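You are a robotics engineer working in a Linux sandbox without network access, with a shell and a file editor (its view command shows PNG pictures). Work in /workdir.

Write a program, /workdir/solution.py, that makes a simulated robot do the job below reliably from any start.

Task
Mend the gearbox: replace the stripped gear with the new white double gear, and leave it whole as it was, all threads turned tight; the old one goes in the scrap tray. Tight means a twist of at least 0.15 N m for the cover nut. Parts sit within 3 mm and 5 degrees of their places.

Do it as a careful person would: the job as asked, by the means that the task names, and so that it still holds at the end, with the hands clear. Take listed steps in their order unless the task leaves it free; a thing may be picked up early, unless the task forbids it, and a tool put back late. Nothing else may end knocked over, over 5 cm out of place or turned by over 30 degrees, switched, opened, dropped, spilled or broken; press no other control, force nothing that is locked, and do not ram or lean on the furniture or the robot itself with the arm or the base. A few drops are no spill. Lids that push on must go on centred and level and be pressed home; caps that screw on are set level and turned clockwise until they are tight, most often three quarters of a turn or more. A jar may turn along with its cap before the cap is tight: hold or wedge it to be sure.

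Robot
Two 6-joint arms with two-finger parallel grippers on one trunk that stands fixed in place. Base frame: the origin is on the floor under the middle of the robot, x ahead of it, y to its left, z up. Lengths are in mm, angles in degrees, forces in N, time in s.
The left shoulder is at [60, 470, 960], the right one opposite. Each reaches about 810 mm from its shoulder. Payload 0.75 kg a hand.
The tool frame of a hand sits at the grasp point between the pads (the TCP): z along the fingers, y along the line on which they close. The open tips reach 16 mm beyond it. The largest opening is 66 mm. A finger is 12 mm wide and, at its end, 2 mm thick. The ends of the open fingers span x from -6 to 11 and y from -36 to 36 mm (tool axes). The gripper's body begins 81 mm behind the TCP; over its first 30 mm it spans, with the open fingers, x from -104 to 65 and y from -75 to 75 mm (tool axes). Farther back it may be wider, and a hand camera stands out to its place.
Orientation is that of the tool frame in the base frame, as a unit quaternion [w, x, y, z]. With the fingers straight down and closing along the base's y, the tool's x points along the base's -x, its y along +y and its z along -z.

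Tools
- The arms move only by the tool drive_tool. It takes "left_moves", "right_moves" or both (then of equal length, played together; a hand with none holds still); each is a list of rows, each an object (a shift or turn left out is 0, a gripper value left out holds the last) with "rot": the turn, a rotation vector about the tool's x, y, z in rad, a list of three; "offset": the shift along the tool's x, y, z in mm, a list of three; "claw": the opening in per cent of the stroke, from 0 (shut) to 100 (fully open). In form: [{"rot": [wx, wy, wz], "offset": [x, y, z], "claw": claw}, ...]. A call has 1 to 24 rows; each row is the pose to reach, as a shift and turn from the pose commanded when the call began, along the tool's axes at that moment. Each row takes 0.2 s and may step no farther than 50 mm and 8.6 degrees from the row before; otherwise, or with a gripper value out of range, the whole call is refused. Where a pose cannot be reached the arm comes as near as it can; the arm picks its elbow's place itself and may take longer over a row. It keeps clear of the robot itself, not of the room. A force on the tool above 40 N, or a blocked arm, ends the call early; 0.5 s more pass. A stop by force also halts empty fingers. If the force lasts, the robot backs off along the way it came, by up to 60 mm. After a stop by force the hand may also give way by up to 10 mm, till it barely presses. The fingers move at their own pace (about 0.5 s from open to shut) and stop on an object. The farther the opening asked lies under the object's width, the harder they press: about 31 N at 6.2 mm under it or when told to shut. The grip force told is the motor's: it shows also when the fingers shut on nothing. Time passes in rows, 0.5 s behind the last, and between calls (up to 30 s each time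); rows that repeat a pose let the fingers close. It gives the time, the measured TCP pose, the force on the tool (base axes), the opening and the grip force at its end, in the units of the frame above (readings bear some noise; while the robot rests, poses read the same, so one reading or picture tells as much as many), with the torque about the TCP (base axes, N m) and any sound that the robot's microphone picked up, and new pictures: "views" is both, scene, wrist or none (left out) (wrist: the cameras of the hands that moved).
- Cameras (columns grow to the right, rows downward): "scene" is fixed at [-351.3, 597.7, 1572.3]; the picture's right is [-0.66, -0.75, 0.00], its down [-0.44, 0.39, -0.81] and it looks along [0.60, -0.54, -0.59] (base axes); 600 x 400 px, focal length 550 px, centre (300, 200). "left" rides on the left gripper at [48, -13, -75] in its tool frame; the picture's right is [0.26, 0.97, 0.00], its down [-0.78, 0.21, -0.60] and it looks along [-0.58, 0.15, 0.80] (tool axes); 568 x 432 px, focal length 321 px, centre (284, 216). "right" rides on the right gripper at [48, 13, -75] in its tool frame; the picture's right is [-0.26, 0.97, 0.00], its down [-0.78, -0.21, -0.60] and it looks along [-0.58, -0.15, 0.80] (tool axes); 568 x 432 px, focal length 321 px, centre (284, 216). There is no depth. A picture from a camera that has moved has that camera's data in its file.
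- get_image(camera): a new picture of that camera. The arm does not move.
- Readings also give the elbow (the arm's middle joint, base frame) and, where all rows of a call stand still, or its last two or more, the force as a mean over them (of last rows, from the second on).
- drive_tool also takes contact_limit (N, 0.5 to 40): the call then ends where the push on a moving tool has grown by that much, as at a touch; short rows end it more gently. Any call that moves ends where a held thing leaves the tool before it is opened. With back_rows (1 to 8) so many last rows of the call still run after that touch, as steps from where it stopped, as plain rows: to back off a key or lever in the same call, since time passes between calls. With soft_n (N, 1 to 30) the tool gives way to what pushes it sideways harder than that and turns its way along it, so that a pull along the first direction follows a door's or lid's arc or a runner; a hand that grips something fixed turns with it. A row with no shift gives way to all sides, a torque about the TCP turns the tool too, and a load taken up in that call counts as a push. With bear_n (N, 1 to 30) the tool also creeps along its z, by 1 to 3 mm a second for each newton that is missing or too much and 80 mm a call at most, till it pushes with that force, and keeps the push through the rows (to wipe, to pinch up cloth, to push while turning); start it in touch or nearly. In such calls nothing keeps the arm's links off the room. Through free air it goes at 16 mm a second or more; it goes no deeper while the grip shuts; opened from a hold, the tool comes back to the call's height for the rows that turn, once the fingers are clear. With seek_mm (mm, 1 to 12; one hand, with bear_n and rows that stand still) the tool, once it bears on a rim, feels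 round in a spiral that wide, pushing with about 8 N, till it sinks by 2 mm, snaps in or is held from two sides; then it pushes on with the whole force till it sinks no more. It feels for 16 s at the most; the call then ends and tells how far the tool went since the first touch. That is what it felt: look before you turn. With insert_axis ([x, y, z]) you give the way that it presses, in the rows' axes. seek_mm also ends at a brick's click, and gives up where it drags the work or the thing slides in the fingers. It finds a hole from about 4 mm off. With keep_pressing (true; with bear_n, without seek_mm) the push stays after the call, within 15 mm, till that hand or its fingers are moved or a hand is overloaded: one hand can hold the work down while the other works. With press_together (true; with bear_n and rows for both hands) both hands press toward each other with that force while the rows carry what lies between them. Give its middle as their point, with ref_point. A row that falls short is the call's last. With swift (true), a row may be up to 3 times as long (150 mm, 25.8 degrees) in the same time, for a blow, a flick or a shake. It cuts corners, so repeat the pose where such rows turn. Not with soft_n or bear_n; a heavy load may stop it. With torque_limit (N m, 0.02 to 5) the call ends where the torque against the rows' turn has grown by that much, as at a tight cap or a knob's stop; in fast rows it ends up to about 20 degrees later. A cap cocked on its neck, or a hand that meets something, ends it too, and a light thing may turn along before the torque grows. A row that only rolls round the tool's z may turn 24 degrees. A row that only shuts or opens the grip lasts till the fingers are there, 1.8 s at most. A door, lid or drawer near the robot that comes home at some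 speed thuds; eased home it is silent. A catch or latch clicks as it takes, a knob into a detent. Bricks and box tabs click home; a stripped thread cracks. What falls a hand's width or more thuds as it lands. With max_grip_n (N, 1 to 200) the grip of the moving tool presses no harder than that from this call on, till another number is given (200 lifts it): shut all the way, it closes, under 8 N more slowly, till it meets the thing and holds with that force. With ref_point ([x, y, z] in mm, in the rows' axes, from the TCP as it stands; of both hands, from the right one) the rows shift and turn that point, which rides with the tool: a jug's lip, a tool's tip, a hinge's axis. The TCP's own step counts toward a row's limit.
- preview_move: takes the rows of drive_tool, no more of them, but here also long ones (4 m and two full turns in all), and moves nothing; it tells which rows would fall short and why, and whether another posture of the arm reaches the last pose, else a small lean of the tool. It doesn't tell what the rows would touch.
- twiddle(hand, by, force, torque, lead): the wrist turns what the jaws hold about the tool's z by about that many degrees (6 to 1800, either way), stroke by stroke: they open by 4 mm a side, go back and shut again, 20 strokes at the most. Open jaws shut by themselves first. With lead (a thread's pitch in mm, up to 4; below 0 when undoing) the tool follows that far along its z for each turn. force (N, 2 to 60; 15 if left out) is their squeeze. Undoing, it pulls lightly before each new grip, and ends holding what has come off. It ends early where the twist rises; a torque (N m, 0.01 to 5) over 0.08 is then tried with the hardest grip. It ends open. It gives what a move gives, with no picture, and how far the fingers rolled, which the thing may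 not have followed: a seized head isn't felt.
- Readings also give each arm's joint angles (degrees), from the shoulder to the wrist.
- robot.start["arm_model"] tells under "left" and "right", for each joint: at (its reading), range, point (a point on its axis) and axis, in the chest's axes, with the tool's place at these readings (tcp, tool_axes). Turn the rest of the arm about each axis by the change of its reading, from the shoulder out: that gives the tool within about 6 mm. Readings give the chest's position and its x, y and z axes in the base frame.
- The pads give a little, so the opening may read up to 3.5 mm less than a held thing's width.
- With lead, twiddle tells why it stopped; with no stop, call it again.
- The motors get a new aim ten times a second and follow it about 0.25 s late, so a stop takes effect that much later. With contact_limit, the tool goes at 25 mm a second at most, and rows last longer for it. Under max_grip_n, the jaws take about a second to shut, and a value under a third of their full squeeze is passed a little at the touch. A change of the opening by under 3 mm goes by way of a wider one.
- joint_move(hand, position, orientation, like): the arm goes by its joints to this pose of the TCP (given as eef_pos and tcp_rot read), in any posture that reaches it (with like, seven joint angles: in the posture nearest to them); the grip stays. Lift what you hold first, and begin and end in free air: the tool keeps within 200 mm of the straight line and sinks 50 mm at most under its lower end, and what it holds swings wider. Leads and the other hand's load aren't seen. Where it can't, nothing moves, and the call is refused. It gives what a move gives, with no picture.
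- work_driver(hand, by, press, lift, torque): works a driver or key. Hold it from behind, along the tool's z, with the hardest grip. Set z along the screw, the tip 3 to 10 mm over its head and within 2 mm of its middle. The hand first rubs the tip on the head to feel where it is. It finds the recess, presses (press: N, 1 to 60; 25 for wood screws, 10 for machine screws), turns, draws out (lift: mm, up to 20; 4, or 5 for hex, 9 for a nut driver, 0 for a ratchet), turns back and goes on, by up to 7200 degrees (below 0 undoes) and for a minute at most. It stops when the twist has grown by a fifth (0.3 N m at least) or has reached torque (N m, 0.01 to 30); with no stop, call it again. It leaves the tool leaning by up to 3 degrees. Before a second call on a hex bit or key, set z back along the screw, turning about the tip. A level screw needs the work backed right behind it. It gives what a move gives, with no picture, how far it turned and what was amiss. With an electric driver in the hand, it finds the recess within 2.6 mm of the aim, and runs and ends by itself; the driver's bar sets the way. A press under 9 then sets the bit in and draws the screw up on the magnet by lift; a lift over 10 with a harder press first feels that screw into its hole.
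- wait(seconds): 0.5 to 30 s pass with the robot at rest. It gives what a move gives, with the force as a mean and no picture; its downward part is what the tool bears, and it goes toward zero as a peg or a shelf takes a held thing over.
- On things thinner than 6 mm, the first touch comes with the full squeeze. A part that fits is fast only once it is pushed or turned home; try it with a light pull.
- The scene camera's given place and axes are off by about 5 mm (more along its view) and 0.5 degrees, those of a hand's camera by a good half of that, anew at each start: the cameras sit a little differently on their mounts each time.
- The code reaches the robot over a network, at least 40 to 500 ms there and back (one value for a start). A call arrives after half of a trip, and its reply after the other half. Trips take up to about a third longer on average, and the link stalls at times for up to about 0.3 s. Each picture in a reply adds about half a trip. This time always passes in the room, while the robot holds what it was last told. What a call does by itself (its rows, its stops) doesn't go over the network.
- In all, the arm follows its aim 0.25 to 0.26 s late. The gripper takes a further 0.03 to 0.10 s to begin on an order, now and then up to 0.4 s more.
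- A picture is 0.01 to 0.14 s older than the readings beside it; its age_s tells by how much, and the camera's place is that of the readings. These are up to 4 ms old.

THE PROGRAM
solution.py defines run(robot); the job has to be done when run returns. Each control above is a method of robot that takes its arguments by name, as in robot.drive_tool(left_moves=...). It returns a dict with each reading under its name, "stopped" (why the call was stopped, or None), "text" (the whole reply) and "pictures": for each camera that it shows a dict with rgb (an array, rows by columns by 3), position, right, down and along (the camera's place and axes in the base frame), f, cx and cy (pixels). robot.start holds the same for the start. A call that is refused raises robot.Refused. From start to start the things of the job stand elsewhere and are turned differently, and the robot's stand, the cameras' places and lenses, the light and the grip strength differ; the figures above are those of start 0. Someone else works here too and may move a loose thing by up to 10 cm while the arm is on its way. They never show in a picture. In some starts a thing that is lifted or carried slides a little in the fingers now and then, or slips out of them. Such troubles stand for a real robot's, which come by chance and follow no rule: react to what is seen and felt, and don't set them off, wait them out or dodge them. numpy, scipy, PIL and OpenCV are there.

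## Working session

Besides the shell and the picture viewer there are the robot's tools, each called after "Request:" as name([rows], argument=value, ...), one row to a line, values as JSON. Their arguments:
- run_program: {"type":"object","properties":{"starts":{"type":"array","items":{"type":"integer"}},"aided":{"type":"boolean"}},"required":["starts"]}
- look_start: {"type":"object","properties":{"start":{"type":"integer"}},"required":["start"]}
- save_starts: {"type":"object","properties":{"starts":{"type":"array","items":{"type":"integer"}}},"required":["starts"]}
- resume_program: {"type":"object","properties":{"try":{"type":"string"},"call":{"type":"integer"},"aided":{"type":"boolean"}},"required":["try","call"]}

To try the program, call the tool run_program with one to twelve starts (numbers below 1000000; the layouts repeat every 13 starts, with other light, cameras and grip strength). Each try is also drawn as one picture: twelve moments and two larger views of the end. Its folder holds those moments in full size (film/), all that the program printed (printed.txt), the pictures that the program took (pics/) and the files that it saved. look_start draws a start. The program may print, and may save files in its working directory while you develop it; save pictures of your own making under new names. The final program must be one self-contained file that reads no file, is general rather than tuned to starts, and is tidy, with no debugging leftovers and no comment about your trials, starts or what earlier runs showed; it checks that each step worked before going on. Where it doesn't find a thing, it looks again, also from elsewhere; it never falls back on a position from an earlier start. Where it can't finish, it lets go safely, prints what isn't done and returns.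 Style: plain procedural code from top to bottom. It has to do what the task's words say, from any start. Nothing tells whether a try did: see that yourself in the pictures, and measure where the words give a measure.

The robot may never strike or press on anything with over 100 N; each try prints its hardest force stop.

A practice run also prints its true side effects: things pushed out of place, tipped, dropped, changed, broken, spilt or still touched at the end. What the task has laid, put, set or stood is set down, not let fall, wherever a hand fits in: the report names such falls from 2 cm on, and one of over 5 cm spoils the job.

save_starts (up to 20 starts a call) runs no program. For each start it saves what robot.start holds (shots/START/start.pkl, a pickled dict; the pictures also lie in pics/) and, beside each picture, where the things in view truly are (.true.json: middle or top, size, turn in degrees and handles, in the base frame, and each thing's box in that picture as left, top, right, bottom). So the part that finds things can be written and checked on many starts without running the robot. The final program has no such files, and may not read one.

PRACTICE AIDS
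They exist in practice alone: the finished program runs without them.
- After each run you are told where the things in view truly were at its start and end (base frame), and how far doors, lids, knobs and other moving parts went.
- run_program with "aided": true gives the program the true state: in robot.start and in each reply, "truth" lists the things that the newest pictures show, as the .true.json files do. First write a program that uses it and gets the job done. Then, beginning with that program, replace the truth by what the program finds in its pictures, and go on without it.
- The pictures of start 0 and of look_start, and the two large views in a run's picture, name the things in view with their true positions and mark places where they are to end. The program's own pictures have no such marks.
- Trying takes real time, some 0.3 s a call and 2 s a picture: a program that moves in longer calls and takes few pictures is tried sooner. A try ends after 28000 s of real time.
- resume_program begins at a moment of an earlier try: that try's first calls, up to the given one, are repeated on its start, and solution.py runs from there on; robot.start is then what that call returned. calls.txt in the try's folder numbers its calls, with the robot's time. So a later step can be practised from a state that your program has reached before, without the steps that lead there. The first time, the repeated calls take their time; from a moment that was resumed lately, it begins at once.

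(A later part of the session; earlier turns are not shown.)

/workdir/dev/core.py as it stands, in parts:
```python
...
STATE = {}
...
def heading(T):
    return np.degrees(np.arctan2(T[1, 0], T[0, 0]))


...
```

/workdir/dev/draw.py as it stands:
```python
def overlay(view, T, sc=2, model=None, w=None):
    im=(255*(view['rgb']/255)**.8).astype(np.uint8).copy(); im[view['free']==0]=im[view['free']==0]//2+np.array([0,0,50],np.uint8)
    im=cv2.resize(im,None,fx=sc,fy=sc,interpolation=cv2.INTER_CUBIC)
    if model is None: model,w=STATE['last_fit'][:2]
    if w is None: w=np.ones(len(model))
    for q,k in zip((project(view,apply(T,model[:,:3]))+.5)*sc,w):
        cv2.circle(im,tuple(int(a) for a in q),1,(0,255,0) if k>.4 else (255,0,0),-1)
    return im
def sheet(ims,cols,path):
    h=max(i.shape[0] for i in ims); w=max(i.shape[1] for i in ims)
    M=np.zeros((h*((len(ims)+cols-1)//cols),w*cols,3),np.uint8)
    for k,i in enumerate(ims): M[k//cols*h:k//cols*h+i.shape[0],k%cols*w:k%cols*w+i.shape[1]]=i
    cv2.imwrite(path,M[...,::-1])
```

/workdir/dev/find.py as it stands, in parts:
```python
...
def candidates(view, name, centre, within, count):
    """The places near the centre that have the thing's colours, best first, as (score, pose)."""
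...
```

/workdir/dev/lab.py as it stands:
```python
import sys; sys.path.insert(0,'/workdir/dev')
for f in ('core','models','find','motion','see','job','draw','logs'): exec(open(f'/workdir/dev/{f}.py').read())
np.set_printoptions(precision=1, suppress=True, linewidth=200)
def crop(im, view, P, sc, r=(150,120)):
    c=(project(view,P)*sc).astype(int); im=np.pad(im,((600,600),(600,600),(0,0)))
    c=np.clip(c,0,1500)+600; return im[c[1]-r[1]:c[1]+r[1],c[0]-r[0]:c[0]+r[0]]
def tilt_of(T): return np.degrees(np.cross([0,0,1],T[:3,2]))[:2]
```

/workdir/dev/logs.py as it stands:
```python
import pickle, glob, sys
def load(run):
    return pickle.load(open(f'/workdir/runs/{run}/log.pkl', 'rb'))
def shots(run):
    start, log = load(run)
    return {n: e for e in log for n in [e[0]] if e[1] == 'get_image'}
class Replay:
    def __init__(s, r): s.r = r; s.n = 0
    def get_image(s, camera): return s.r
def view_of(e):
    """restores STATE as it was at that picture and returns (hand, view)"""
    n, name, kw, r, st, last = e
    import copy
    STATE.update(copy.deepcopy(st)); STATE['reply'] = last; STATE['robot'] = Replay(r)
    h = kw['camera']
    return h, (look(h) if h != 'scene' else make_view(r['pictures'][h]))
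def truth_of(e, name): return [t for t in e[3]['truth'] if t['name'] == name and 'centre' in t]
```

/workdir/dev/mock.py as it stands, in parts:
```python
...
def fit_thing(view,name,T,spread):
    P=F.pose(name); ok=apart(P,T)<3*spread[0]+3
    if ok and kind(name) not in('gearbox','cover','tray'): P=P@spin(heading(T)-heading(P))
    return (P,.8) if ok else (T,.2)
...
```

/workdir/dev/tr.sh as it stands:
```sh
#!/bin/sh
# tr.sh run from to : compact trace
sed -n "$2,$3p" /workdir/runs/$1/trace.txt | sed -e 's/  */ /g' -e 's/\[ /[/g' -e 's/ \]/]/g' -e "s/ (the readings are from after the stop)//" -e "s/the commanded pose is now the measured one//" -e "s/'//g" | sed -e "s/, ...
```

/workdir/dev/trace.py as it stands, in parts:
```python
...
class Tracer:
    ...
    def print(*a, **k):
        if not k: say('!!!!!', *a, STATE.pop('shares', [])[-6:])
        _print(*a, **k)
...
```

View /tmp/a.png

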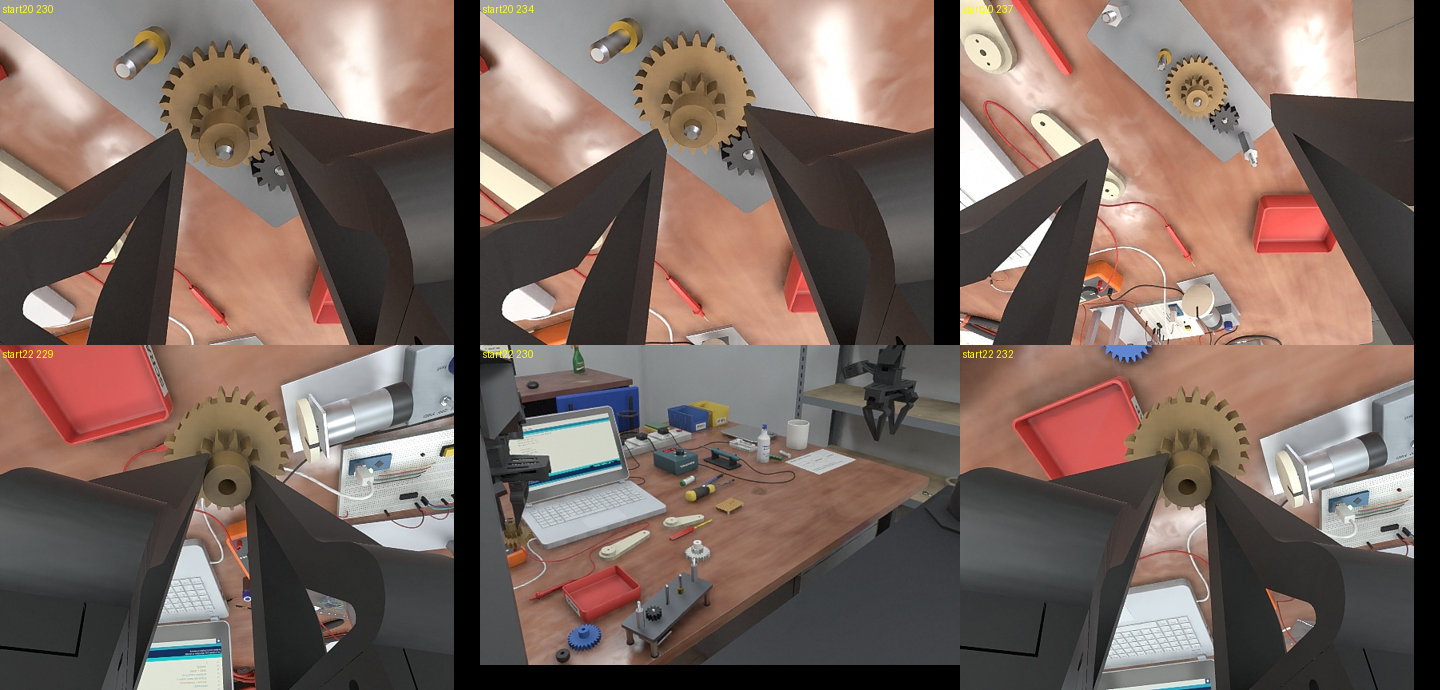

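```bash
cd /workdir && cat > /tmp/t1.py <<'E'
exec(open('/workdir/dev/lab.py').read())
import json
S=shots('015_start22'); ims=[]
for n in (229,230,232,235):
    h,v=view_of(S[n]); P=STATE['where']['tray']
    c=candidates(v,'tray',P[:3,3],190,2); print(n,P[:3,3],[(round(a,2),b[:2,3],round(heading(b))) for a,b in c])
    T,sh=fit_thing(v,'tray',c[0][1],(3,4,.5,3)); print(T[:3,3],heading(T),sh)
    if 'last_fit' in STATE: ims.append(crop(overlay(v,T),v,T[:3,3],2,(220,170)))
sheet(ims,4,'/tmp/a.png')
for k in range(13):
    for c in ('scene','left'):
        t=[x for x in json.load(open(f'/workdir/shots/{k}/pics/000_{c}.true.json'))['things'] if x['name']=='scrap tray']
        if t: print(k,t[0].get('size'),t[0].get('yaw'),t[0].get('centre'));break
E
python /tmp/t1.py
```

```text
229 [512.8 174.7 716. ] [(0.68, array([510.8, 174.7]), 0), (0.5, array([530.8, 178.7]), -10)]
[506.7 181.1 715.4] -4.026971547657911 0.9095225160943163
230 [512.8 174.7 716. ] [(0.84, array([496.8, 184.7]), 80), (0.66, array([476.8, 190.7]), -10)]
[487.9 178.2 716.7] 86.50383947272437 0.4919906944996699
232 [512.8 174.7 716. ] [(0.54, array([500.8, 184.7]), 0), (0.44, array([474.8, 180.7]), 0)]
[504.1 187.4 722.2] -4.124360422978677 0.9121417089971416
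235 [512.8 174.7 716. ] [(0.23, array([694.8, 288.7]), -50), (0.19, array([684.8, 270.7]), 30)]
[694.8 288.7 720. ] -50.00000000000001 0.0
0 [94.0, 114.0] -92.0 None
1 [94.0, 114.0] -83.0 None
2 [94.0, 114.0] -117.0 None
3 [94.0, 114.0] -89.0 None
4 [94.0, 114.0] -80.0 None
5 [94.0, 114.0] -92.0 None
6 [94.0, 114.0] -77.0 None
7 [94.0, 114.0] -158.0 None
8 [94.0, 114.0] -94.0 None
9 [94.0, 114.0] 176.0 None
10 [94.0, 114.0] -111.0 None
11 [94.0, 114.0] -144.0 None
12 [94.0, 114.0] -72.0 None
```

View /tmp/a.png

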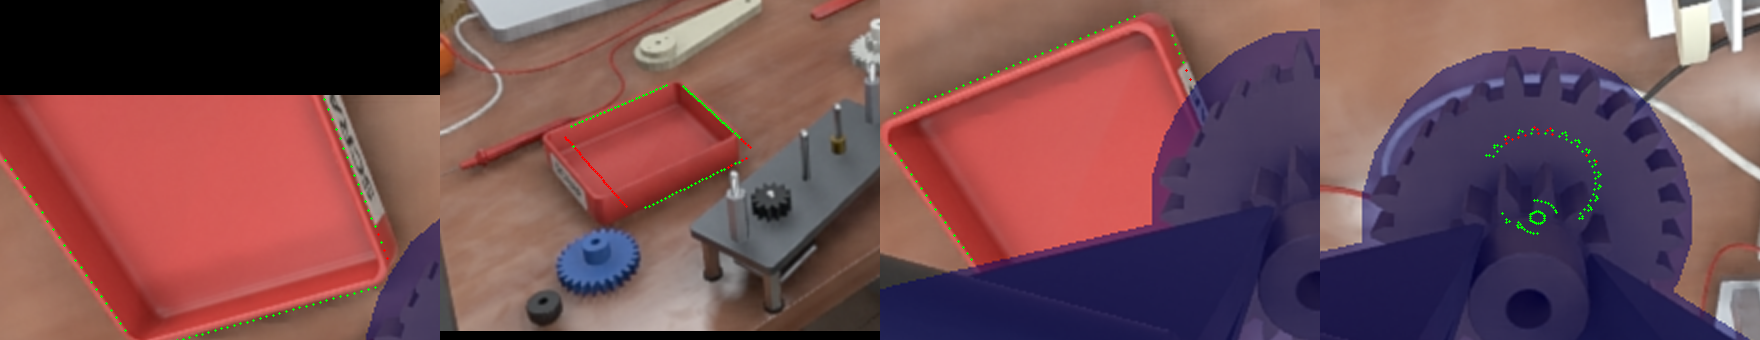

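```bash
cd /workdir && for r in 13 15 16; do grep -n "=====\|!!!!!" runs/015_start$r/trace.txt | cut -c1-150; echo; done
```

```text
21:===== remove left nut
108:===== remove right nut
190:===== remove cover
210:===== remove blue gear
229:===== scrap stripped gear
255:===== refit white gear
295:===== refit blue gear
328:===== refit cover
360:===== refit right nut
456:===== refit left nut
558:===== slide_back

27:===== remove left nut
98:===== remove right nut
173:===== remove cover
198:===== remove blue gear
219:===== scrap stripped gear
240:!!!!! Once more: the stripped gear does not stand in the tray ['st 0.80']
253:===== refit white gear
257:!!!!! Once more: the white gear has moved []
291:===== refit blue gear
327:===== refit cover
361:===== refit right nut
566:!!!!! Once more: the fingers are not round the right nut []
593:===== refit left nut
680:===== slide_back

21:===== remove left nut
123:===== remove right nut
202:===== remove cover
221:===== remove blue gear
240:===== scrap stripped gear
264:===== refit white gear
296:===== refit blue gear
303:!!!!! Once more: the blue gear was not where it had been []
337:===== refit cover
349:!!!!! Once more: the cover slipped out of the hand ['co 0.07', 'co 0.13']
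390:===== refit right nut
471:===== refit left nut
599:===== slide_back
```

```bash
cd /workdir && dev/tr.sh 015_start15 230 260 215; echo; dev/tr.sh 015_start16 296 310 215; echo;  dev/tr.sh 015_start16 337 362 215
```

```text
 #211 gearbox [427.6 24.6 764.7] -106.3 [ge 0.85] T(438 34 769 y-106 t0) grip [3.6 0.1 39.5] rel [1. -0.1 50.4] tilt [0.2 0.] H(441 39 834 y-106 t0)
212 t=371 l travel<search [516.4 331.5 935.8] off [0. -2. 0.8] F [3.4, -2.6, 1.1] -0.01 w 16.8 31.6 roll 15.5 
215 t=374 l travel<search [459.6 332.8 938.3] off [0. 0.7 -0.9] F [4.3, -1.2, 0.3] 0.06 w 16.8 31.8 roll 17.2 
218 t=377 l travel<search [582. 344.1 944.1] off [-0.4 -1.1 6.4] F [0.3, 0.3, 2.6] -0.02 w 16.8 32.3 roll 14.5 
221 t=381 l travel<search [483.3 480.9 935.] off [-1.3 -1.7 1.4] F [3.4, -0.5, 1.6] 0.0 w 16.8 31.7 roll 16.7 
 #223 tray [495.6 232. 724.] 63.7 [st 0.76, tr 0.95] grip [3.6 0.1 39.6] H(491 489 911 y-71 t1)
224 t=385 l travel<scrap [501.6 231.6 809.2] off [1.3 -0.1 7.] F [1.0, -1.1, 2.2] -0.01 w 16.8 32.1 roll -1.0 
226 t=388 l touch_down<scrap [503.4 230. 786.9] off [0. 0. 0.] F [3.2, -1.4, 3.8] 0.0 w 16.8 31.8 roll -1.3 stopped in row 8 (left hand): the force on the tool changed by as much as was asked; the commanded pose now
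227 t=390 l touch_down<scrap [504.5 229.2 786.9] off [0. 0. 0.] F [-1.4, 0.9, 2.0] -0.04 w 16.6 32.4 roll -1.1 stopped in row 5 (left hand): the force on the tool changed by as much as was asked; the commanded pose 
228 t=392 l lift<scrap [503.3 229. 817.3] off [-6.5 2.5 -18.] F [0.7, -0.7, -4.6] 0.0 w 16.6 32.1 roll -0.5 
!!!!! Once more: the stripped gear does not stand in the tray [st 0.80]
229 t=395 l travel<search [532.6 355.2 930.6] off [1.6 -0.3 -2.4] F [6.0, -2.0, 1.1] 0.03 w 16.6 31.8 roll 15.3 
232 t=398 l travel<search [472.1 353.3 943.2] off [1.9 0.7 0.8] F [4.3, -0.8, 0.9] 0.01 w 16.6 31.8 roll 16.8 
 #233 tray [477. 214.6 716.5] 62.6 [st 0.80, tr 0.86] T(490 225 734 y-117 t0) grip [4.3 0.2 39.] H(480 364 920 y-86 t1)
234 t=401 l travel<scrap [480.3 212.1 811.8] off [1.8 0.4 9.6] F [1.5, -0.9, 2.6] 0.01 w 16.6 31.9 roll -1.0 
236 t=405 l touch_down<scrap [477.9 212. 763.2] off [0. 0. 0.] F [-2.2, 1.7, 0.7] -0.02 w 16.6 31.8 roll -0.8 stopped in row 12 (left hand): the force on the tool changed by as much as was asked; the commanded pose 
237 t=406 l relax<let_go [476. 212.8 763.7] off [-2.4 1.1 -0.9] F [-2.4, 0.6, -1.4] -0.04 w 16.6 33.0 roll -0.8 
238 t=407 l set_claw<let_go [475.6 212.8 763.8] off [-2.8 1.1 -0.8] F [-3.6, 1.0, 0.1] -0.02 w 32.5 0.0 roll -0.8 
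239 t=409 l lift<let_go [477. 212.5 798.1] off [-6. 3.5 -15.6] F [-0.9, -0.4, -3.2] 0.01 w 32.5 0.0 roll -0.5 
240 t=411 l travel<search [453. 227.8 923.7] off [0.8 -0.5 0.8] F [4.1, -3.1, 1.0] 0.0 w 65.5 0.0 roll 0.3 
 #241 tray [483.5 216.4 716.] 62.5 [st 0.84, tr 0.92] T(490 225 734 y-117 t0) 
 #242 stripped gear [474.6 215.3 722.3] -22.9 [st 0.88] T(485 224 741 y-84 t0) 
 truth frame 438 34 769 y-106 t0; inion 450 76 772 y-105 t0; gear 397 -133 737 y-80 t0; r nut 383 269 727 y28 t0; r nut 463 -215 727 y1 t0; gear 485 224 741 y-84 t0; tray 490 225 734 y-117 t0
===== refit white gear
243 t=416 l travel<retire [270.8 400.6 1005.4] off [1.4 0.5 6.2] F [2.6, -0.2, 2.7] -0.01 w 65.5 0.1 roll -17.5 
244 t=419 r travel<come_down [374.1 -157.6 824.1] off [2.9 0.1 10.3] F [1.1, 0.8, 2.5] 0.02 w 32.8 0.1 roll -8.4 
 #245 white gear [434.5 -150.7 720.7] 5.1 [wh 0.15, wh 0.17] T(448 -140 737 y-81 t0) 
!!!!! Once more: the white gear has moved []
246 t=422 r travel<come_down [419.5 -159.9 815.8] off [1.1 2.1 10.1] F [0.6, 0.9, 2.2] 0.07 w 32.8 0.0 roll -8.0 
 #247 white gear [446.7 -150.5 719.8] 6.9 [wh 0.15, wh 0.15] T(457 -141 737 y-81 t0) 
248 t=425 r travel<come_down [433.8 -162.2 814.4] off [1.5 1.5 9.4] F [0.8, 2.4, 1.6] 0.02 w 32.8 0.1 roll -7.8 

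===== refit blue gear
271 t=410 r travel<come_down [321.1 -179.9 807.] off [1.3 2.8 4.1] F [-0.3, 0.1, 2.4] 0.0 w 32.6 0.0 roll -2.7 
 #272 blue gear [318. -182.9 719.8] 48.1 [bl 0.84] T(315 -191 732 y-93 t0) 
273 t=412 r lower<come_down [321. -180.8 773.] off [2.2 2.6 5.3] F [0.4, 0.6, 2.6] 0.01 w 32.6 0.0 roll -3.9 
275 t=414 r lift<expect [322. -180. 804.4] off [-3.1 -3.4 -13.1] F [-0.3, -0.9, -4.4] 0.02 w 32.6 0.1 roll -3.8 
276 t=416 r travel<search [299.8 -204.2 934.4] off [2. 1.4 3.8] F [-0.7, 0.6, 2.5] 0.0 w 65.6 0.3 roll -2.3 
 #277 blue gear [327.6 -110.9 721.] -3.8 [bl 0.29, bl 0.02] T(318 -114 732 y-90 t0) 
!!!!! Once more: the blue gear was not where it had been []
278 t=419 r travel<come_down [330.2 -106.8 805.9] off [2.8 3. 3.7] F [1.3, 1.6, 2.5] 0.03 w 32.6 0.0 roll -1.9 
 #279 blue gear [321.6 -105.8 721.3] -17.7 [bl 0.83] T(318 -114 732 y-90 t0) 
280 t=420 r lower<come_down [323.8 -103. 774.2] off [3.2 3.4 4.5] F [0.5, 1.0, 2.8] 0.05 w 32.6 0.2 roll -2.6 
 #281 blue gear [320.9 -105.8 720.9] -17.7 [bl 0.84] T(318 -114 732 y-90 t0) 
282 t=422 r lower<come_down [321.6 -105. 748.2] off [2.1 1.7 1.8] F [-1.5, -1.9, 2.3] -0.03 w 32.6 0.1 roll -2.8 
283 t=423 r relax<come_down [322.1 -103.7 747.6] off [-0.3 -0.9 -8.9] F [2.3, 2.4, -1.7] 0.02 w 32.6 0.0 roll -2.8 
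 #284 blue gear [321.2 -105.4 720.2] -17.8 [bl 0.85] T(318 -114 732 y-90 t0) 

===== refit cover
310 t=456 r travel<come_down [371.8 -313.1 795.3] off [3.9 2.9 5.] F [1.1, 0.5, 3.0] 0.01 w 65.6 0.0 roll 54.7 
 #311 cover [367.4 -312.6 718.] 147.2 [co 0.88] T(365 -321 724 y152 t0) 
312 t=458 r lower<come_down [369.7 -314.3 758.5] off [3.6 2.8 5.] F [0.4, -0.2, 2.5] -0.01 w 65.6 0.1 roll 54.4 
 #313 cover [367.6 -312.5 718.6] 147.2 [co 0.89] T(365 -321 724 y152 t0) 
314 t=459 r lower<come_down [366.4 -315.7 735.7] off [-0.1 1.2 3.6] F [-3.5, -1.5, 2.9] 0.01 w 65.6 0.2 roll 54.6 
315 t=460 r relax<come_down [368.6 -314.6 736.] off [-2.6 0.2 -3.9] F [-0.5, -0.2, -1.5] 0.0 w 65.6 0.1 roll 54.6 
 #316 cover [367.7 -312.1 718.8] 147.2 [co 0.88] T(365 -321 724 y152 t0) 
317 t=461 r pick_up<fetch [368.7 -314.6 735.6] off [3.8 3.1 6.1] F [-2.9, -2.0, 4.2] -0.02 w 65.6 0.0 roll 54.7 
318 t=462 r relax<pick_up [368.9 -314.9 735.5] off [-2.3 -0.1 -4.4] F [0.3, 0.4, -3.3] -0.04 w 65.6 0.0 roll 54.8 
319 t=463 r set_claw<shut_on [369.8 -314.5 735.9] off [-1.4 0.3 -4.] F [2.9, 0.8, 0.0] 0.1 w 42.6 32.7 roll 54.6 
320 t=465 r lift<pick_up [373.5 -312.4 772.5] off [-3.2 -0.2 -7.2] F [0.5, -0.3, -4.5] -0.03 w 33.0 0.1 roll 54.7 
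!!!!! Once more: the cover slipped out of the hand [co 0.07, co 0.13]
323 t=468 r travel<come_down [378.2 -312.1 794.1] off [3. 0.1 4.1] F [1.1, 0.7, 3.7] 0.0 w 65.9 0.1 roll 55.8 
 #324 cover [370.9 -312.3 718.3] 148.2 [co 0.90] T(368 -321 724 y153 t0) 
325 t=469 r lower<come_down [373.2 -313.7 756.5] off [2.7 0.3 1.8] F [1.4, 0.2, 3.5] 0.02 w 65.9 0.1 roll 54.3 
 #326 cover [370.6 -312.2 718.1] 148.2 [co 0.88] T(368 -321 724 y153 t0) 
327 t=470 r lower<come_down [371.3 -314.7 735.7] off [0.8 -0.7 0.9] F [-0.9, -2.6, 6.8] 0.01 w 65.9 0.0 roll 54.0 
328 t=471 r relax<come_down [371.2 -314.6 735.7] off [-3.4 -2.5 -6.1] F [0.6, -1.0, 7.3] 0.02 w 65.9 0.1 roll 53.0 
 #329 cover [371.5 -312. 718.5] 148.2 [co 0.89] T(368 -321 724 y153 t0) 
330 t=472 r nudge<settle [371.5 -314.6 735.8] off [-6. -3.6 -6.1] F [-4.1, -3.2, 8.2] -0.12 w 65.9 0.3 roll 53.1 
331 t=473 r nudge<settle [372.2 -314.9 735.6] off [-7.9 -5. -6.3] F [-7.8, -4.8, 16.3] -0.24 w 65.9 0.3 roll 53.7 
332 t=474 r nudge<settle [372.3 -315. 735.6] off [-9.6 -6.5 -6.4] F [-10.3, -6.6, 21.3] -0.2 w 66.2 0.2 roll 53.6 
333 t=475 r nudge<settle [372.2 -315.1 735.8] off [-11.5 -8.1 -6.4] F [-11.3, -8.2, 22.1] -0.2 w 66.2 0.0 roll 53.5 
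 settled True [2.9 1.1 1.4] -> [1.9 1.6 1.3] slant 0.8 swing 0.8
334 t=476 r pick_up<fetch [372.3 -315.1 735.9] off [-5.2 -5.1 4.7] F [-11.2, -7.9, 36.3] -0.24 w 66.2 0.5 roll 53.5 
```

```bash
cd /workdir && dev/tr.sh 015_start15 385 593 400 | grep -E "tighten|pull_tight|!!!|new_grip right|press<" | grep -v "new_grip<" | sed -e 's/stopped in row/ST/' -e 's/(right hand): the//' -e 's/(left hand): the//' -e 's/off \[[^]]*\] //' -e 's/tilt \[[^]]*\]//' -e 's/in tool//' | cut -c1-170 | head -90
```

```text
 #396 new_grip right nut d [-0.7 -0.5 -0.3]   [-1.9 -0.1 24.8] slack 6.0 [ri 0.78] T(417 -39 823 y-47 t0) B(438 34 769 y-106 t0)
409 t=642 r tighten<refit [403.3 -48.8 840.4] F [-4.4, -5.2, 0.0] 0.01 w 20.6 32.7 roll 163.7 
 #411 new_grip right nut d [1.7 0.2 -0.]   [-1.6 1.3 26.3] slack 5.1 [ri 0.78] T(417 -41 822 y-13 t0) B(437 32 769 y-106 t0)
429 t=669 r tighten<refit [402.9 -46.7 841.2] F [1.0, 1.2, -0.3] 0.01 w 20.4 31.7 roll 165.1 
 #431 new_grip right nut d [0.6 -1.3 -0.3]   [-2.4 0.7 26.4] slack 4.3 [ri 0.81] T(415 -41 821 y19 t0) B(437 32 769 y-106 t0)
440 t=687 r tighten<refit [401.4 -47.7 839.7] F [2.4, 3.4, 0.0] 0.02 w 20.4 32.0 roll 165.1 
 #442 new_grip right nut d [0.2 -1.2 -0.]   [-0.8 0.2 25.4] slack 3.4 [ri 0.80] T(414 -41 820 y49 t0) B(436 32 769 y-107 t0)
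456 t=711 r tighten<refit [400.3 -48.7 839.4] F [-5.2, -5.6, -0.4] 0.02 w 20.4 32.1 roll 165.0 
 #458 new_grip right nut d [0.4 -0.5 -0.1]   [-1. 0.2 26.4] slack 2.5 [ri 0.81] T(414 -41 819 y79 t0) B(436 32 769 y-107 t0)
475 t=738 r tighten<refit [399.9 -49.3 840.3] F [1.1, -1.1, 0.2] 0.04 w 20.4 31.9 roll 165.4 
 #477 new_grip right nut d [0.3 -0.2 -0.1]   [-0.2 0.1 27.9] slack 1.7 [ri 0.81] T(413 -41 818 y109 t0) B(435 31 769 y-107 t0)
491 t=762 r tighten<refit [399.8 -48.2 838.7] F [-3.9, -4.5, -1.8] 0.01 w 20.4 31.7 roll 164.7 
 #493 new_grip right nut d [0.2 -1. -0.3]   [-0.5 0.3 27.9] slack 0.8 [ri 0.79] T(412 -41 818 y139 t0) B(435 31 769 y-107 t0)
511 t=791 r tighten<refit [399. -48.5 838.4] F [5.5, 5.5, 3.5] -0.08 w 20.4 32.5 roll 48.0 ST 17  torque grew by the amount asked 
 #513 new_grip right nut d [0.4 0.3 -0.2]   [-1.3 -0.1 28.1] slack 0.2 [ri 0.82] T(412 -41 817 y-73 t0) B(435 31 769 y-107 t0)
!!!!! Once more: the fingers are not round the right nut []
 #547 new_grip right nut d [-0.3 -0.5 -1.]   [-2.1 0.3 23.7] slack 0.2 [ri 0.76] T(412 -41 817 y-73 t0) B(435 31 769 y-107 t0)
550 t=838 r tighten<refit [399. -48.8 835.2] F [-0.4, -1.1, 0.8] -0.09 w 20.4 32.6 roll -160.8 ST 2  torque grew by the amount asked 
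 #552 new_grip right nut d [-0. 0. -0.6]   [-0.1 -0.3 23.9] slack 0.2 [ri 0.73] T(412 -41 817 y-74 t0) B(435 31 769 y-107 t0)
554 t=842 r press<pull_tight [399. -48.7 835.3] F [-3.9, -3.3, 10.4] -0.05 w 20.4 31.8 roll -161.7 
555 t=846 r pull_tight<tighten [399.3 -48.5 835.1] F [1.8, -0.4, 0.9] -0.1 w 20.4 32.0 roll -147.2 ST 6  torque grew by the amount asked 
557 t=849 r leave_nut<tighten [399.4 -48.4 835.] F [4.1, 4.1, 0.7] 0.01 w 33.4 0.0 roll -1.2 
```

```bash
cd /workdir && grep -n "#458\|#513" runs/015_start15/trace.txt | cut -c1-30;  a=$(grep -n "#458" runs/015_start15/trace.txt | cut -d: -f1); dev/tr.sh 015_start15 $a $((a+20)) 170
```

```text
483:    #458 new_grip right nu
541:    #513 new_grip right nu
 #458 new_grip right nut d [0.4 -0.5 -0.1] tilt [0. -0.] in tool [-1. 0.2 26.4] slack 2.5 [ri 0.81] T(414 -41 819 y79 t0) B(436 32 769 y-107 t0)
459 t=716 r settle<settle [401.6 -47.3 840.3] off [1.6 0. 3.9] F [-4.5, -5.2, 0.8] -0.02 w 33.4 0.2 roll -164.1 
460 t=718 r relax<settle [401.3 -47.8 841.1] off [-0.8 -3. -10.9] F [-0.7, 1.0, -2.1] 0.0 w 33.4 0.0 roll -164.1 
461 t=719 r settle<settle [400.9 -48.2 838.1] off [0.9 -0.9 1.5] F [3.3, 3.7, 1.6] 0.04 w 33.4 0.0 roll -164.1 
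462 t=720 r relax<settle [400.8 -48.3 838.9] off [-1. -3.1 -10.9] F [-4.4, -4.4, -2.2] -0.02 w 33.4 0.1 roll -164.1 
463 t=721 r settle<settle [400.9 -48.2 839.1] off [1. -0.8 3.2] F [-1.1, 0.6, 1.8] 0.05 w 33.4 0.1 roll -164.1 
464 t=722 r relax<settle [401. -48.2 839.] off [-0.9 -3.2 -11.8] F [-0.8, -1.1, -0.6] 0.02 w 33.4 0.1 roll -164.1 
465 t=723 r settle<settle [401. -48. 839.3] off [1. -0.6 3.3] F [-0.7, -0.8, 0.9] 0.02 w 33.4 0.2 roll -164.1 
466 t=724 r relax<settle [401. -48.2 839.2] off [-1. -3.2 -11.8] F [4.9, 4.9, -1.0] -0.01 w 33.4 0.1 roll -164.1 
467 t=725 r settle<settle [401.3 -47.6 839.1] off [1.3 -0.2 3.1] F [0.3, 0.6, 1.6] 0.02 w 33.4 0.0 roll -164.1 
468 t=726 r relax<settle [401.3 -48. 840.3] off [-0.6 -3. -10.5] F [-4.4, -4.2, -0.6] 0.04 w 33.4 0.1 roll -164.1 
469 t=728 r settle<settle [401.3 -47.9 838.7] off [1.3 -0.6 2.3] F [2.6, 3.5, 1.3] 0.01 w 33.4 0.0 roll -164.1 
470 t=729 r relax<settle [401.4 -48.1 839.4] off [-0.5 -3. -11.] F [-3.8, -2.8, -1.9] -0.02 w 33.4 0.0 roll -164.1 
471 t=730 r nudge<settle [401.5 -48.1 839.8] off [1.4 -2.6 -10.7] F [4.6, 4.8, -0.1] 0.0 w 33.4 0.1 roll -164.1 
472 t=731 r settle<settle [400.9 -48.5 839.6] off [2.8 -0.7 3.4] F [-2.7, -4.9, 1.0] -0.02 w 33.4 0.1 roll -164.1 
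473 t=732 r relax<settle [400.2 -49.1 840.] off [0. -3.7 -11.3] F [-4.4, -5.1, -1.6] -0.02 w 33.4 0.1 roll -164.1 
 settled True [-1.8 -0.7 -5.] -> [-0.6 0.6 -4.6] slant 1.5 swing -0.6
474 t=733 r set_claw<shut_on [399.9 -48.8 840.3] off [-0.3 -3.4 -11.] F [5.4, 5.5, -0.2] 0.0 w 20.4 31.8 roll -164.1 
475 t=738 r tighten<refit [399.9 -49.3 840.3] off [-0.3 -3.9 -11.] F [1.1, -1.1, 0.2] 0.04 w 20.4 31.9 roll 165.4 
476 t=742 r new_grip<tighten [400.2 -48.6 840.8] off [0. -3.2 -10.5] F [-0.9, -1.0, -1.4] -0.03 w 33.4 0.2 roll -163.9 
 #477 new_grip right nut d [0.3 -0.2 -0.1] tilt [0. -0.] in tool [-0.2 0.1 27.9] slack 1.7 [ri 0.81] T(413 -41 818 y109 t0) B(435 31 769 y-107 t0)
```

```bash
cd /workdir && grep -E "^(PROBE|FAST|PULL)" runs/015_start18/trace.txt | awk '{ if ($1=="PROBE") printf "%s%s r%s c%s tq%s Fz%s n%s b%s w%s\n", substr($2,1,2),$3,$5,$7,$9,$11,$13,$16,$18; else print substr($0,1,60)}' | head -52 | paste - - ; cat runs/015_start13/printed.txt | tail -5
```

```text
un0 r-2.6 c-0.2 tq-0.04 Fz14.2 n-108.0 b-109.0 w21.1	un1 r-5.5 c-0.3 tq-0.05 Fz9.6 n-108.0 b-109.0 w20.9
un2 r-8.4 c-0.4 tq-0.01 Fz12.6 n-107.0 b-109.0 w20.9	un3 r-11.7 c-0.2 tq-0.02 Fz14.7 n-107.0 b-109.0 w20.5
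un4 r-14.4 c-0.4 tq-0.06 Fz12.0 n-106.0 b-109.0 w20.5	un5 r-17.3 c-0.7 tq-0.11 Fz14.3 n-105.0 b-109.0 w20.5
un6 r-20.4 c-0.4 tq-0.09 Fz10.7 n-102.0 b-109.0 w20.5	un7 r-23.4 c-0.6 tq-0.05 Fz13.4 n-100.0 b-109.0 w20.5
un8 r-26.4 c-0.3 tq-0.06 Fz12.5 n-97.0 b-109.0 w20.5	un9 r-29.3 c-0.3 tq-0.04 Fz8.5 n-94.0 b-109.0 w20.5
do0 r-27.4 c0.6 tq0.05 Fz8.7 n-96.0 b-109.0 w20.5	do1 r-24.3 c0.6 tq0.06 Fz9.4 n-99.0 b-109.0 w20.5
do2 r-21.2 c0.4 tq0.11 Fz8.9 n-103.0 b-109.0 w20.5	do3 r-18.5 c0.7 tq0.09 Fz8.9 n-105.0 b-109.0 w20.5
do4 r-15.5 c0.6 tq0.1 Fz8.3 n-108.0 b-109.0 w20.5	do5 r-12.5 c0.7 tq0.08 Fz7.7 n-111.0 b-109.0 w20.5
do6 r-9.5 c0.7 tq0.12 Fz8.0 n-114.0 b-109.0 w20.5	do7 r-6.6 c0.8 tq0.12 Fz7.8 n-116.0 b-109.0 w20.5
do8 r-3.8 c0.9 tq0.18 Fz8.5 n-118.0 b-109.0 w20.5	do9 r-0.8 c0.8 tq0.15 Fz8.1 n-120.0 b-109.0 w20.5
do10 r2.0 c1.2 tq0.22 Fz8.6 n-122.0 b-109.0 w20.5	do11 r5.3 c0.9 tq0.21 Fz9.4 n-124.0 b-109.0 w20.5
do12 r7.9 c1.1 tq0.22 Fz7.9 n-125.0 b-109.0 w20.7	do13 r11.2 c0.9 tq0.17 Fz7.2 n-126.0 b-109.0 w20.9
do14 r14.5 c0.5 tq0.18 Fz6.0 n-126.0 b-109.0 w20.9	do15 r17.4 c0.6 tq0.15 Fz6.6 n-126.0 b-109.0 w21.1
do16 r20.8 c0.4 tq0.09 Fz10.9 n-126.0 b-109.0 w21.1	do17 r24.0 c0.2 tq0.06 Fz11.6 n-126.0 b-109.0 w20.9
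do18 r26.9 c0.2 tq0.1 Fz11.2 n-126.0 b-109.0 w20.7	do19 r29.5 c0.7 tq0.08 Fz5.1 n-127.0 b-109.0 w20.5
do20 r32.6 c0.6 tq0.16 Fz5.9 n-128.0 b-109.0 w20.5	do21 r35.7 c0.5 tq0.12 Fz6.3 n-130.0 b-109.0 w20.5
FAST stopped in row 2 (left hand): the torque grew by the am	af0 r-57.8 c0.6 tq-0.11 Fz1.1 n-127.0 b-109.0 w20.5
PULL None	af0 r-14.1 c2.0 tq0.17 Fz8.5 n-129.0 b-109.0 w20.9
ha0 r2.2 c1.7 tq0.1 Fz14.7 n-129.0 b-109.0 w20.5	ha1 r5.6 c2.4 tq0.19 Fz13.3 n-129.0 b-109.0 w20.5
ha2 r9.6 c2.3 tq0.3 Fz13.6 n-132.0 b-109.0 w20.5	ha3 r13.9 c2.0 tq0.17 Fz12.8 n-136.0 b-109.0 w20.5
ha4 r17.6 c2.3 tq0.23 Fz14.5 n-140.0 b-109.0 w20.5	ha5 r21.5 c2.4 tq0.21 Fz13.7 n-143.0 b-109.0 w20.5
ha6 r25.8 c2.1 tq0.22 Fz19.6 n-147.0 b-109.0 w20.5	ha7 r29.5 c2.4 tq0.29 Fz15.9 n-151.0 b-109.0 w20.5
ha8 r33.7 c2.2 tq0.3 Fz13.8 n-153.0 b-109.0 w20.5	ha9 r37.5 c2.5 tq0.31 Fz19.2 n-156.0 b-109.0 w20.5
ha10 r41.4 c2.5 tq0.35 Fz20.0 n-160.0 b-109.0 w20.5	ha11 r44.8 c3.2 tq0.45 Fz21.4 n-162.0 b-109.0 w20.5
ha12 r49.2 c2.9 tq0.39 Fz20.5 n-163.0 b-109.0 w20.9	ha13 r53.3 c2.6 tq0.3 Fz17.6 n-164.0 b-109.0 w20.9
un0 r-2.5 c-0.4 tq-0.07 Fz11.4 n-108.0 b-109.0 w20.5	un1 r-5.2 c-0.6 tq-0.07 Fz15.6 n-106.0 b-109.0 w20.5
```

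```bash
cd /workdir && for r in 13 15 16; do echo $r; dev/tr.sh 015_start$r 1 900 400 | grep -E "pull_tight<|press<pull|ST|torque grew|press<unscrew|l unscrew<|r unscrew<" | grep -v "roll -16[0-9]\.[0-9] *$" | sed -e 's/stopped in row/ST/' -e 's/(right hand): the.*//' -e 's/(left hand): the.*//' -e 's/off \[[^]]*\] //' | cut -c1-130; grep -E "truth" runs/015_start$r/trace.txt | tail -1 | cut -c1-250; done; grep -h "new_grip" runs/015_start13/trace.txt | grep "slack 0.0" | sed -e 's/.*T(/T(/'
```

```text
13
 35 t=43 l press<unscrew [467.9 125.2 834.4] F [-3.8, 3.3, 8.0] 0.01 w 20.5 32.2 roll 165.0 
 36 t=45 l unscrew<take_off [4.5 -4.2 14.5] F [-2.9, 3.1, 6.9] -0.09 w 20.5 32.1 roll 125.5 
113 t=159 r press<unscrew [430.4 -23.4 829.6] F [-8.5, -9.4, 7.8] -0.04 w 20.4 32.0 roll 164.7 
114 t=161 r unscrew<take_off [1.1 5.1 16.1] F [-7.9, -9.6, 9.4] -0.02 w 20.4 32.3 roll 125.1 
408 t=545 r tighten<refit [422.6 -27.3 832.8] F [-4.6, -6.5, -0.4] -0.17 w 20.4 31.3 roll 101.5 ST 21 
412 t=548 r press<pull_tight [423.2 -27.3 833.5] F [1.7, 1.6, 17.5] -0.04 w 20.4 31.9 roll 98.9 
413 t=551 r pull_tight<tighten [422.9 -27.5 833.4] F [-0.1, 0.2, 2.0] -0.15 w 20.4 31.7 roll 108.7 ST 5 
496 t=668 l tighten<refit [439.8 125.6 833.4] F [-0.8, 1.3, 0.4] -0.14 w 20.4 32.3 roll 31.1 ST 16 
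506 t=679 l press<pull_tight [439. 127.2 832.4] F [-1.0, 2.3, 12.2] 0.1 w 20.4 32.0 roll 28.8 
507 t=682 l pull_tight<tighten [438.6 126.7 832.] F [-2.3, 2.3, 0.7] -0.13 w 20.5 32.0 roll 50.6 ST 9 
      truth frame 427 54 769 y-97 t0; inion 433 98 772 y-104 t0;  gear 428 60 783 y-12 t0;  gear 423 22 789 y-54 t0; cover 428 54 806 y-97 t0; r nut 437 129 817 y16 t0; r nut 418 -21 817 y-126 t0;  gear 479 219 741 y-85 t0;  tray 472 219 734 y-92 t0
15
 41 t=62 l press<unscrew [447.3 103.3 830.8] F [-3.6, 2.8, 8.4] -0.02 w 20.4 31.4 roll 165.4 
 42 t=64 l unscrew<take_off [4.5 -3. 13.8] F [-0.6, 0.6, 13.5] -0.06 w 20.4 31.9 roll 125.7 
113 t=193 r press<unscrew [406. -45.7 834.6] F [0.5, -0.6, 13.2] 0.0 w 20.6 31.6 roll 163.9 
114 t=195 r unscrew<take_off [3. 3.1 15.] F [1.8, 1.9, 16.2] -0.01 w 20.6 32.1 roll 124.3 
511 t=791 r tighten<refit [399. -48.5 838.4] F [5.5, 5.5, 3.5] -0.08 w 20.4 32.5 roll 48.0 ST 17 
550 t=838 r tighten<refit [399. -48.8 835.2] F [-0.4, -1.1, 0.8] -0.09 w 20.4 32.6 roll -160.8 ST 2 
555 t=846 r pull_tight<tighten [399.3 -48.5 835.1] F [1.8, -0.4, 0.9] -0.1 w 20.4 32.0 roll -147.2 ST 6 
628 t=971 l tighten<refit [439.6 97.5 830.7] F [-4.1, 3.3, 0.1] -0.12 w 20.4 32.4 roll 26.9 ST 16 
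634 t=977 l press<pull_tight [441. 95.1 830.9] F [-8.1, 7.2, 11.8] 0.01 w 20.4 31.7 roll 26.0 
635 t=980 l pull_tight<tighten [440.5 94.7 830.6] F [-2.1, 2.8, 0.1] -0.11 w 20.6 32.2 roll 37.7 ST 5 
      truth frame 432 33 769 y-105 t0; inion 443 75 772 y-105 t0;  gear 433 39 783 y-77 t0;  gear 424 2 789 y-75 t0; cover 432 33 806 y-105 t0; r nut 451 106 817 y27 t0; r nut 412 -41 817 y-83 t0;  gear 485 224 741 y-84 t0;  tray 490 225 734 y-117 t0
16
 59 t=84 l press<unscrew [425.4 60.8 831.2] F [-5.7, 8.0, 8.5] -0.02 w 20.8 33.2 roll 163.9 
 60 t=86 l unscrew<take_off [3. -3.1 13.5] F [-7.8, 9.2, 7.9] -0.04 w 20.8 33.2 roll 124.3 
125 t=195 r press<unscrew [430.2 -92.7 831.7] F [-0.8, -1.6, 11.1] -0.01 w 20.8 33.2 roll 165.0 
126 t=197 r unscrew<take_off [4.4 1.2 13.5] F [-5.5, -5.0, 10.1] -0.01 w 20.8 32.5 roll 125.5 
428 t=614 r tighten<refit [415.2 -99.8 834.4] F [0.6, 1.1, -0.1] -0.12 w 20.5 33.2 roll 44.1 ST 17 
432 t=618 r press<pull_tight [415.3 -99.7 834.5] F [-4.4, -4.5, -0.3] 0.0 w 20.5 33.5 roll 43.1 
433 t=620 r pull_tight<tighten [415.5 -100.1 834.4] F [0.8, 1.2, 0.5] -0.2 w 20.5 32.9 roll 55.7 ST 6 
546 t=779 l tighten<refit [401.2 58.9 833.] F [2.3, -4.1, 2.4] -0.11 w 20.5 33.2 roll 22.0 ST 16 
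550 t=783 l press<pull_tight [401.3 59. 832.9] F [-2.2, 4.0, 8.6] -0.06 w 20.5 33.2 roll 20.9 
551 t=786 l pull_tight<tighten [400.9 58.7 832.6] F [0.7, -1.1, 4.0] -0.07 w 20.5 32.9 roll 37.1 ST 7 
      truth frame 403 -24 769 y-86 t0; inion 400 20 772 y-141 t0;  gear 403 -18 783 y160 t0;  gear 406 -56 789 y-144 t0; cover 404 -23 806 y-86 t0; r nut 398 52 817 y20 t0; r nut 409 -100 817 y-45 t0;  gear 321 140 741 y-88 t0;  tray 322 159 734 y-89
T(468 125 817 y-106 t0) B(447 52 769 y-106 t0)
T(427 -20 817 y-101 t0) B(441 55 769 y-101 t0)
```

```bash
cd /workdir && grep -E "^(PROBE|FAST|PULL)" runs/015_start18/trace.txt | awk '{ if ($1=="PROBE") printf "%s%s r%s c%s tq%s Fz%s n%s b%s w%s\n", substr($2,1,2),$3,$5,$7,$9,$11,$13,$16,$18; else print substr($0,1,60)}' | tail -50 | paste - - ; python - <<'E'
import sys; sys.path.insert(0,'/workdir/dev')
from logs import *
s,L=load('015_start18')
print([t for t in s['truth'] if 'nut' in t['name'] or 'gearbox' in t['name']])
print(s['text'][:600])
E
```

```text
un0 r-2.5 c-0.4 tq-0.07 Fz11.4 n-108.0 b-109.0 w20.5	un1 r-5.2 c-0.6 tq-0.07 Fz15.6 n-106.0 b-109.0 w20.5
un2 r-8.3 c-0.5 tq-0.04 Fz15.3 n-103.0 b-109.0 w20.5	un3 r-11.3 c-0.5 tq-0.06 Fz16.3 n-100.0 b-109.0 w20.5
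un4 r-14.1 c-0.7 tq-0.04 Fz16.7 n-98.0 b-109.0 w20.5	un5 r-17.3 c-0.5 tq-0.04 Fz15.8 n-95.0 b-109.0 w20.5
un6 r-20.2 c-0.6 tq-0.02 Fz15.7 n-92.0 b-109.0 w20.5	un7 r-23.3 c-0.5 tq-0.05 Fz16.0 n-89.0 b-109.0 w20.5
un8 r-26.4 c-0.3 tq-0.06 Fz15.7 n-86.0 b-109.0 w20.5	un9 r-29.2 c-0.5 tq-0.07 Fz17.2 n-83.0 b-109.0 w20.5
do0 r-27.1 c0.5 tq0.06 Fz14.5 n-85.0 b-109.0 w20.5	do1 r-24.2 c0.5 tq0.0 Fz14.0 n-88.0 b-109.0 w20.5
do2 r-20.9 c0.2 tq0.04 Fz16.2 n-91.0 b-109.0 w20.5	do3 r-18.3 c0.6 tq0.07 Fz11.2 n-94.0 b-109.0 w20.5
do4 r-15.0 c0.3 tq0.09 Fz10.9 n-97.0 b-109.0 w20.5	do5 r-12.2 c0.5 tq0.08 Fz13.5 n-99.0 b-109.0 w20.5
do6 r-9.1 c0.3 tq0.06 Fz10.3 n-102.0 b-109.0 w20.5	do7 r-6.1 c0.4 tq0.07 Fz13.7 n-105.0 b-109.0 w20.5
do8 r-3.3 c0.5 tq0.09 Fz10.4 n-108.0 b-109.0 w20.5	do9 r-0.2 c0.5 tq0.05 Fz13.2 n-111.0 b-109.0 w20.5
do10 r2.4 c0.8 tq0.11 Fz10.4 n-113.0 b-109.0 w20.5	do11 r5.5 c0.8 tq0.09 Fz14.8 n-115.0 b-109.0 w20.5
do12 r8.3 c1.0 tq0.18 Fz10.9 n-118.0 b-109.0 w20.5	do13 r11.7 c0.6 tq0.16 Fz12.7 n-120.0 b-109.0 w20.5
do14 r14.5 c0.8 tq0.18 Fz9.7 n-122.0 b-109.0 w20.5	do15 r17.1 c1.2 tq0.22 Fz8.9 n-124.0 b-109.0 w20.5
do16 r20.1 c1.2 tq0.23 Fz8.4 n-125.0 b-109.0 w20.7	do17 r23.6 c0.7 tq0.18 Fz10.3 n-126.0 b-109.0 w20.9
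do18 r26.5 c0.8 tq0.19 Fz7.7 n-126.0 b-109.0 w20.9	do19 r29.6 c0.7 tq0.16 Fz10.4 n-126.0 b-109.0 w21.1
do20 r32.6 c0.7 tq0.13 Fz7.0 n-126.0 b-109.0 w21.1	do21 r35.8 c0.4 tq0.05 Fz14.2 n-126.0 b-109.0 w20.9
FAST stopped in row 3 (right hand): the torque grew by the a	af0 r-49.0 c0.5 tq-0.1 Fz-0.5 n-122.0 b-109.0 w20.5
PULL None	af0 r-5.2 c1.7 tq0.16 Fz9.4 n-128.0 b-109.0 w20.9
ha0 r2.6 c1.4 tq0.11 Fz14.6 n-128.0 b-109.0 w21.1	ha1 r6.5 c1.5 tq0.06 Fz13.2 n-128.0 b-109.0 w20.9
ha2 r10.7 c1.4 tq0.05 Fz12.0 n-128.0 b-109.0 w20.5	ha3 r14.5 c1.5 tq0.1 Fz12.3 n-129.0 b-109.0 w20.5
ha4 r18.4 c1.5 tq0.14 Fz14.2 n-132.0 b-109.0 w20.5	ha5 r22.5 c1.5 tq0.17 Fz14.4 n-135.0 b-109.0 w20.5
ha6 r26.3 c1.7 tq0.23 Fz14.8 n-137.0 b-109.0 w20.3	ha7 r29.8 c2.2 tq0.25 Fz17.6 n-141.0 b-109.0 w20.3
ha8 r34.0 c1.9 tq0.25 Fz16.0 n-144.0 b-109.0 w20.3	ha9 r37.7 c2.2 tq0.27 Fz15.5 n-146.0 b-109.0 w20.5
ha10 r41.8 c2.1 tq0.25 Fz12.7 n-149.0 b-109.0 w20.5	ha11 r46.1 c1.9 tq0.3 Fz18.0 n-153.0 b-109.0 w20.5
ha12 r49.8 c2.1 tq0.34 Fz19.2 n-155.0 b-109.0 w20.5	ha13 r53.6 c2.4 tq0.35 Fz18.7 n-155.0 b-109.0 w20.7
[{'name': 'gearbox frame', 'centre': [411.0, 13.0, 769.0], 'size': [176.0, 72.0, 98.0], 'yaw': -109.0, 'tilt': 0, 'foot_top_z': [720.0, 818.0]}, {'name': 'gearbox cover', 'centre': [411.0, 13.0, 806.0], 'size': [176.0, 44.0, 8.0], 'yaw': -109.0, 'tilt': 0, 'foot_top_z': [802.0, 810.0]}, {'name': 'cover nut', 'centre': [435.0, 85.0, 817.0], 'size': [22.0, 22.0, 14.0], 'yaw': -109.0, 'tilt': 0, 'foot_top_z': [810.0, 824.0]}, {'name': 'cover nut', 'centre': [386.0, -59.0, 817.0], 'size': [22.0, 22.0, 14.0], 'yaw': -109.0, 'tilt': 0, 'foot_top_z': [810.0, 824.0]}]
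time_s: 0.0
left_eef_pos: [365.1, 205.1, 1009.5]
left_tcp_rot: [-0.003, 0.0, 1.0, 0.004]
left_wrist_force: [0.1, 0.4, 0.5]
left_torque: [-0.01, 0.03, 0.03]
left_width: 66.1
left_grasp_force: 0.0
left_joint angles: [41.0, 9.6, 0.0, 87.4, -0.1, 83.7, 40.9]
left_elbow: [142.0, 398.9, 1246.1]
right_eef_pos: [333.9, -118.4, 990.5]
right_tcp_rot: [-0.004, 0.0, 1.0, -0.004]
right_wrist_force: [0.2, -0.7, -0.4]
right_torque: [-0.02, -0.03, -0.01]
right_width: 66.1
right_grasp_force: 0.1
right_joint angles: [52.1, 18.2, 0.0, 78.8, 0.0, 83.7, 52.0]
right_elbow: [152.0, -351.9, 1225.9]
chest position: [0
```

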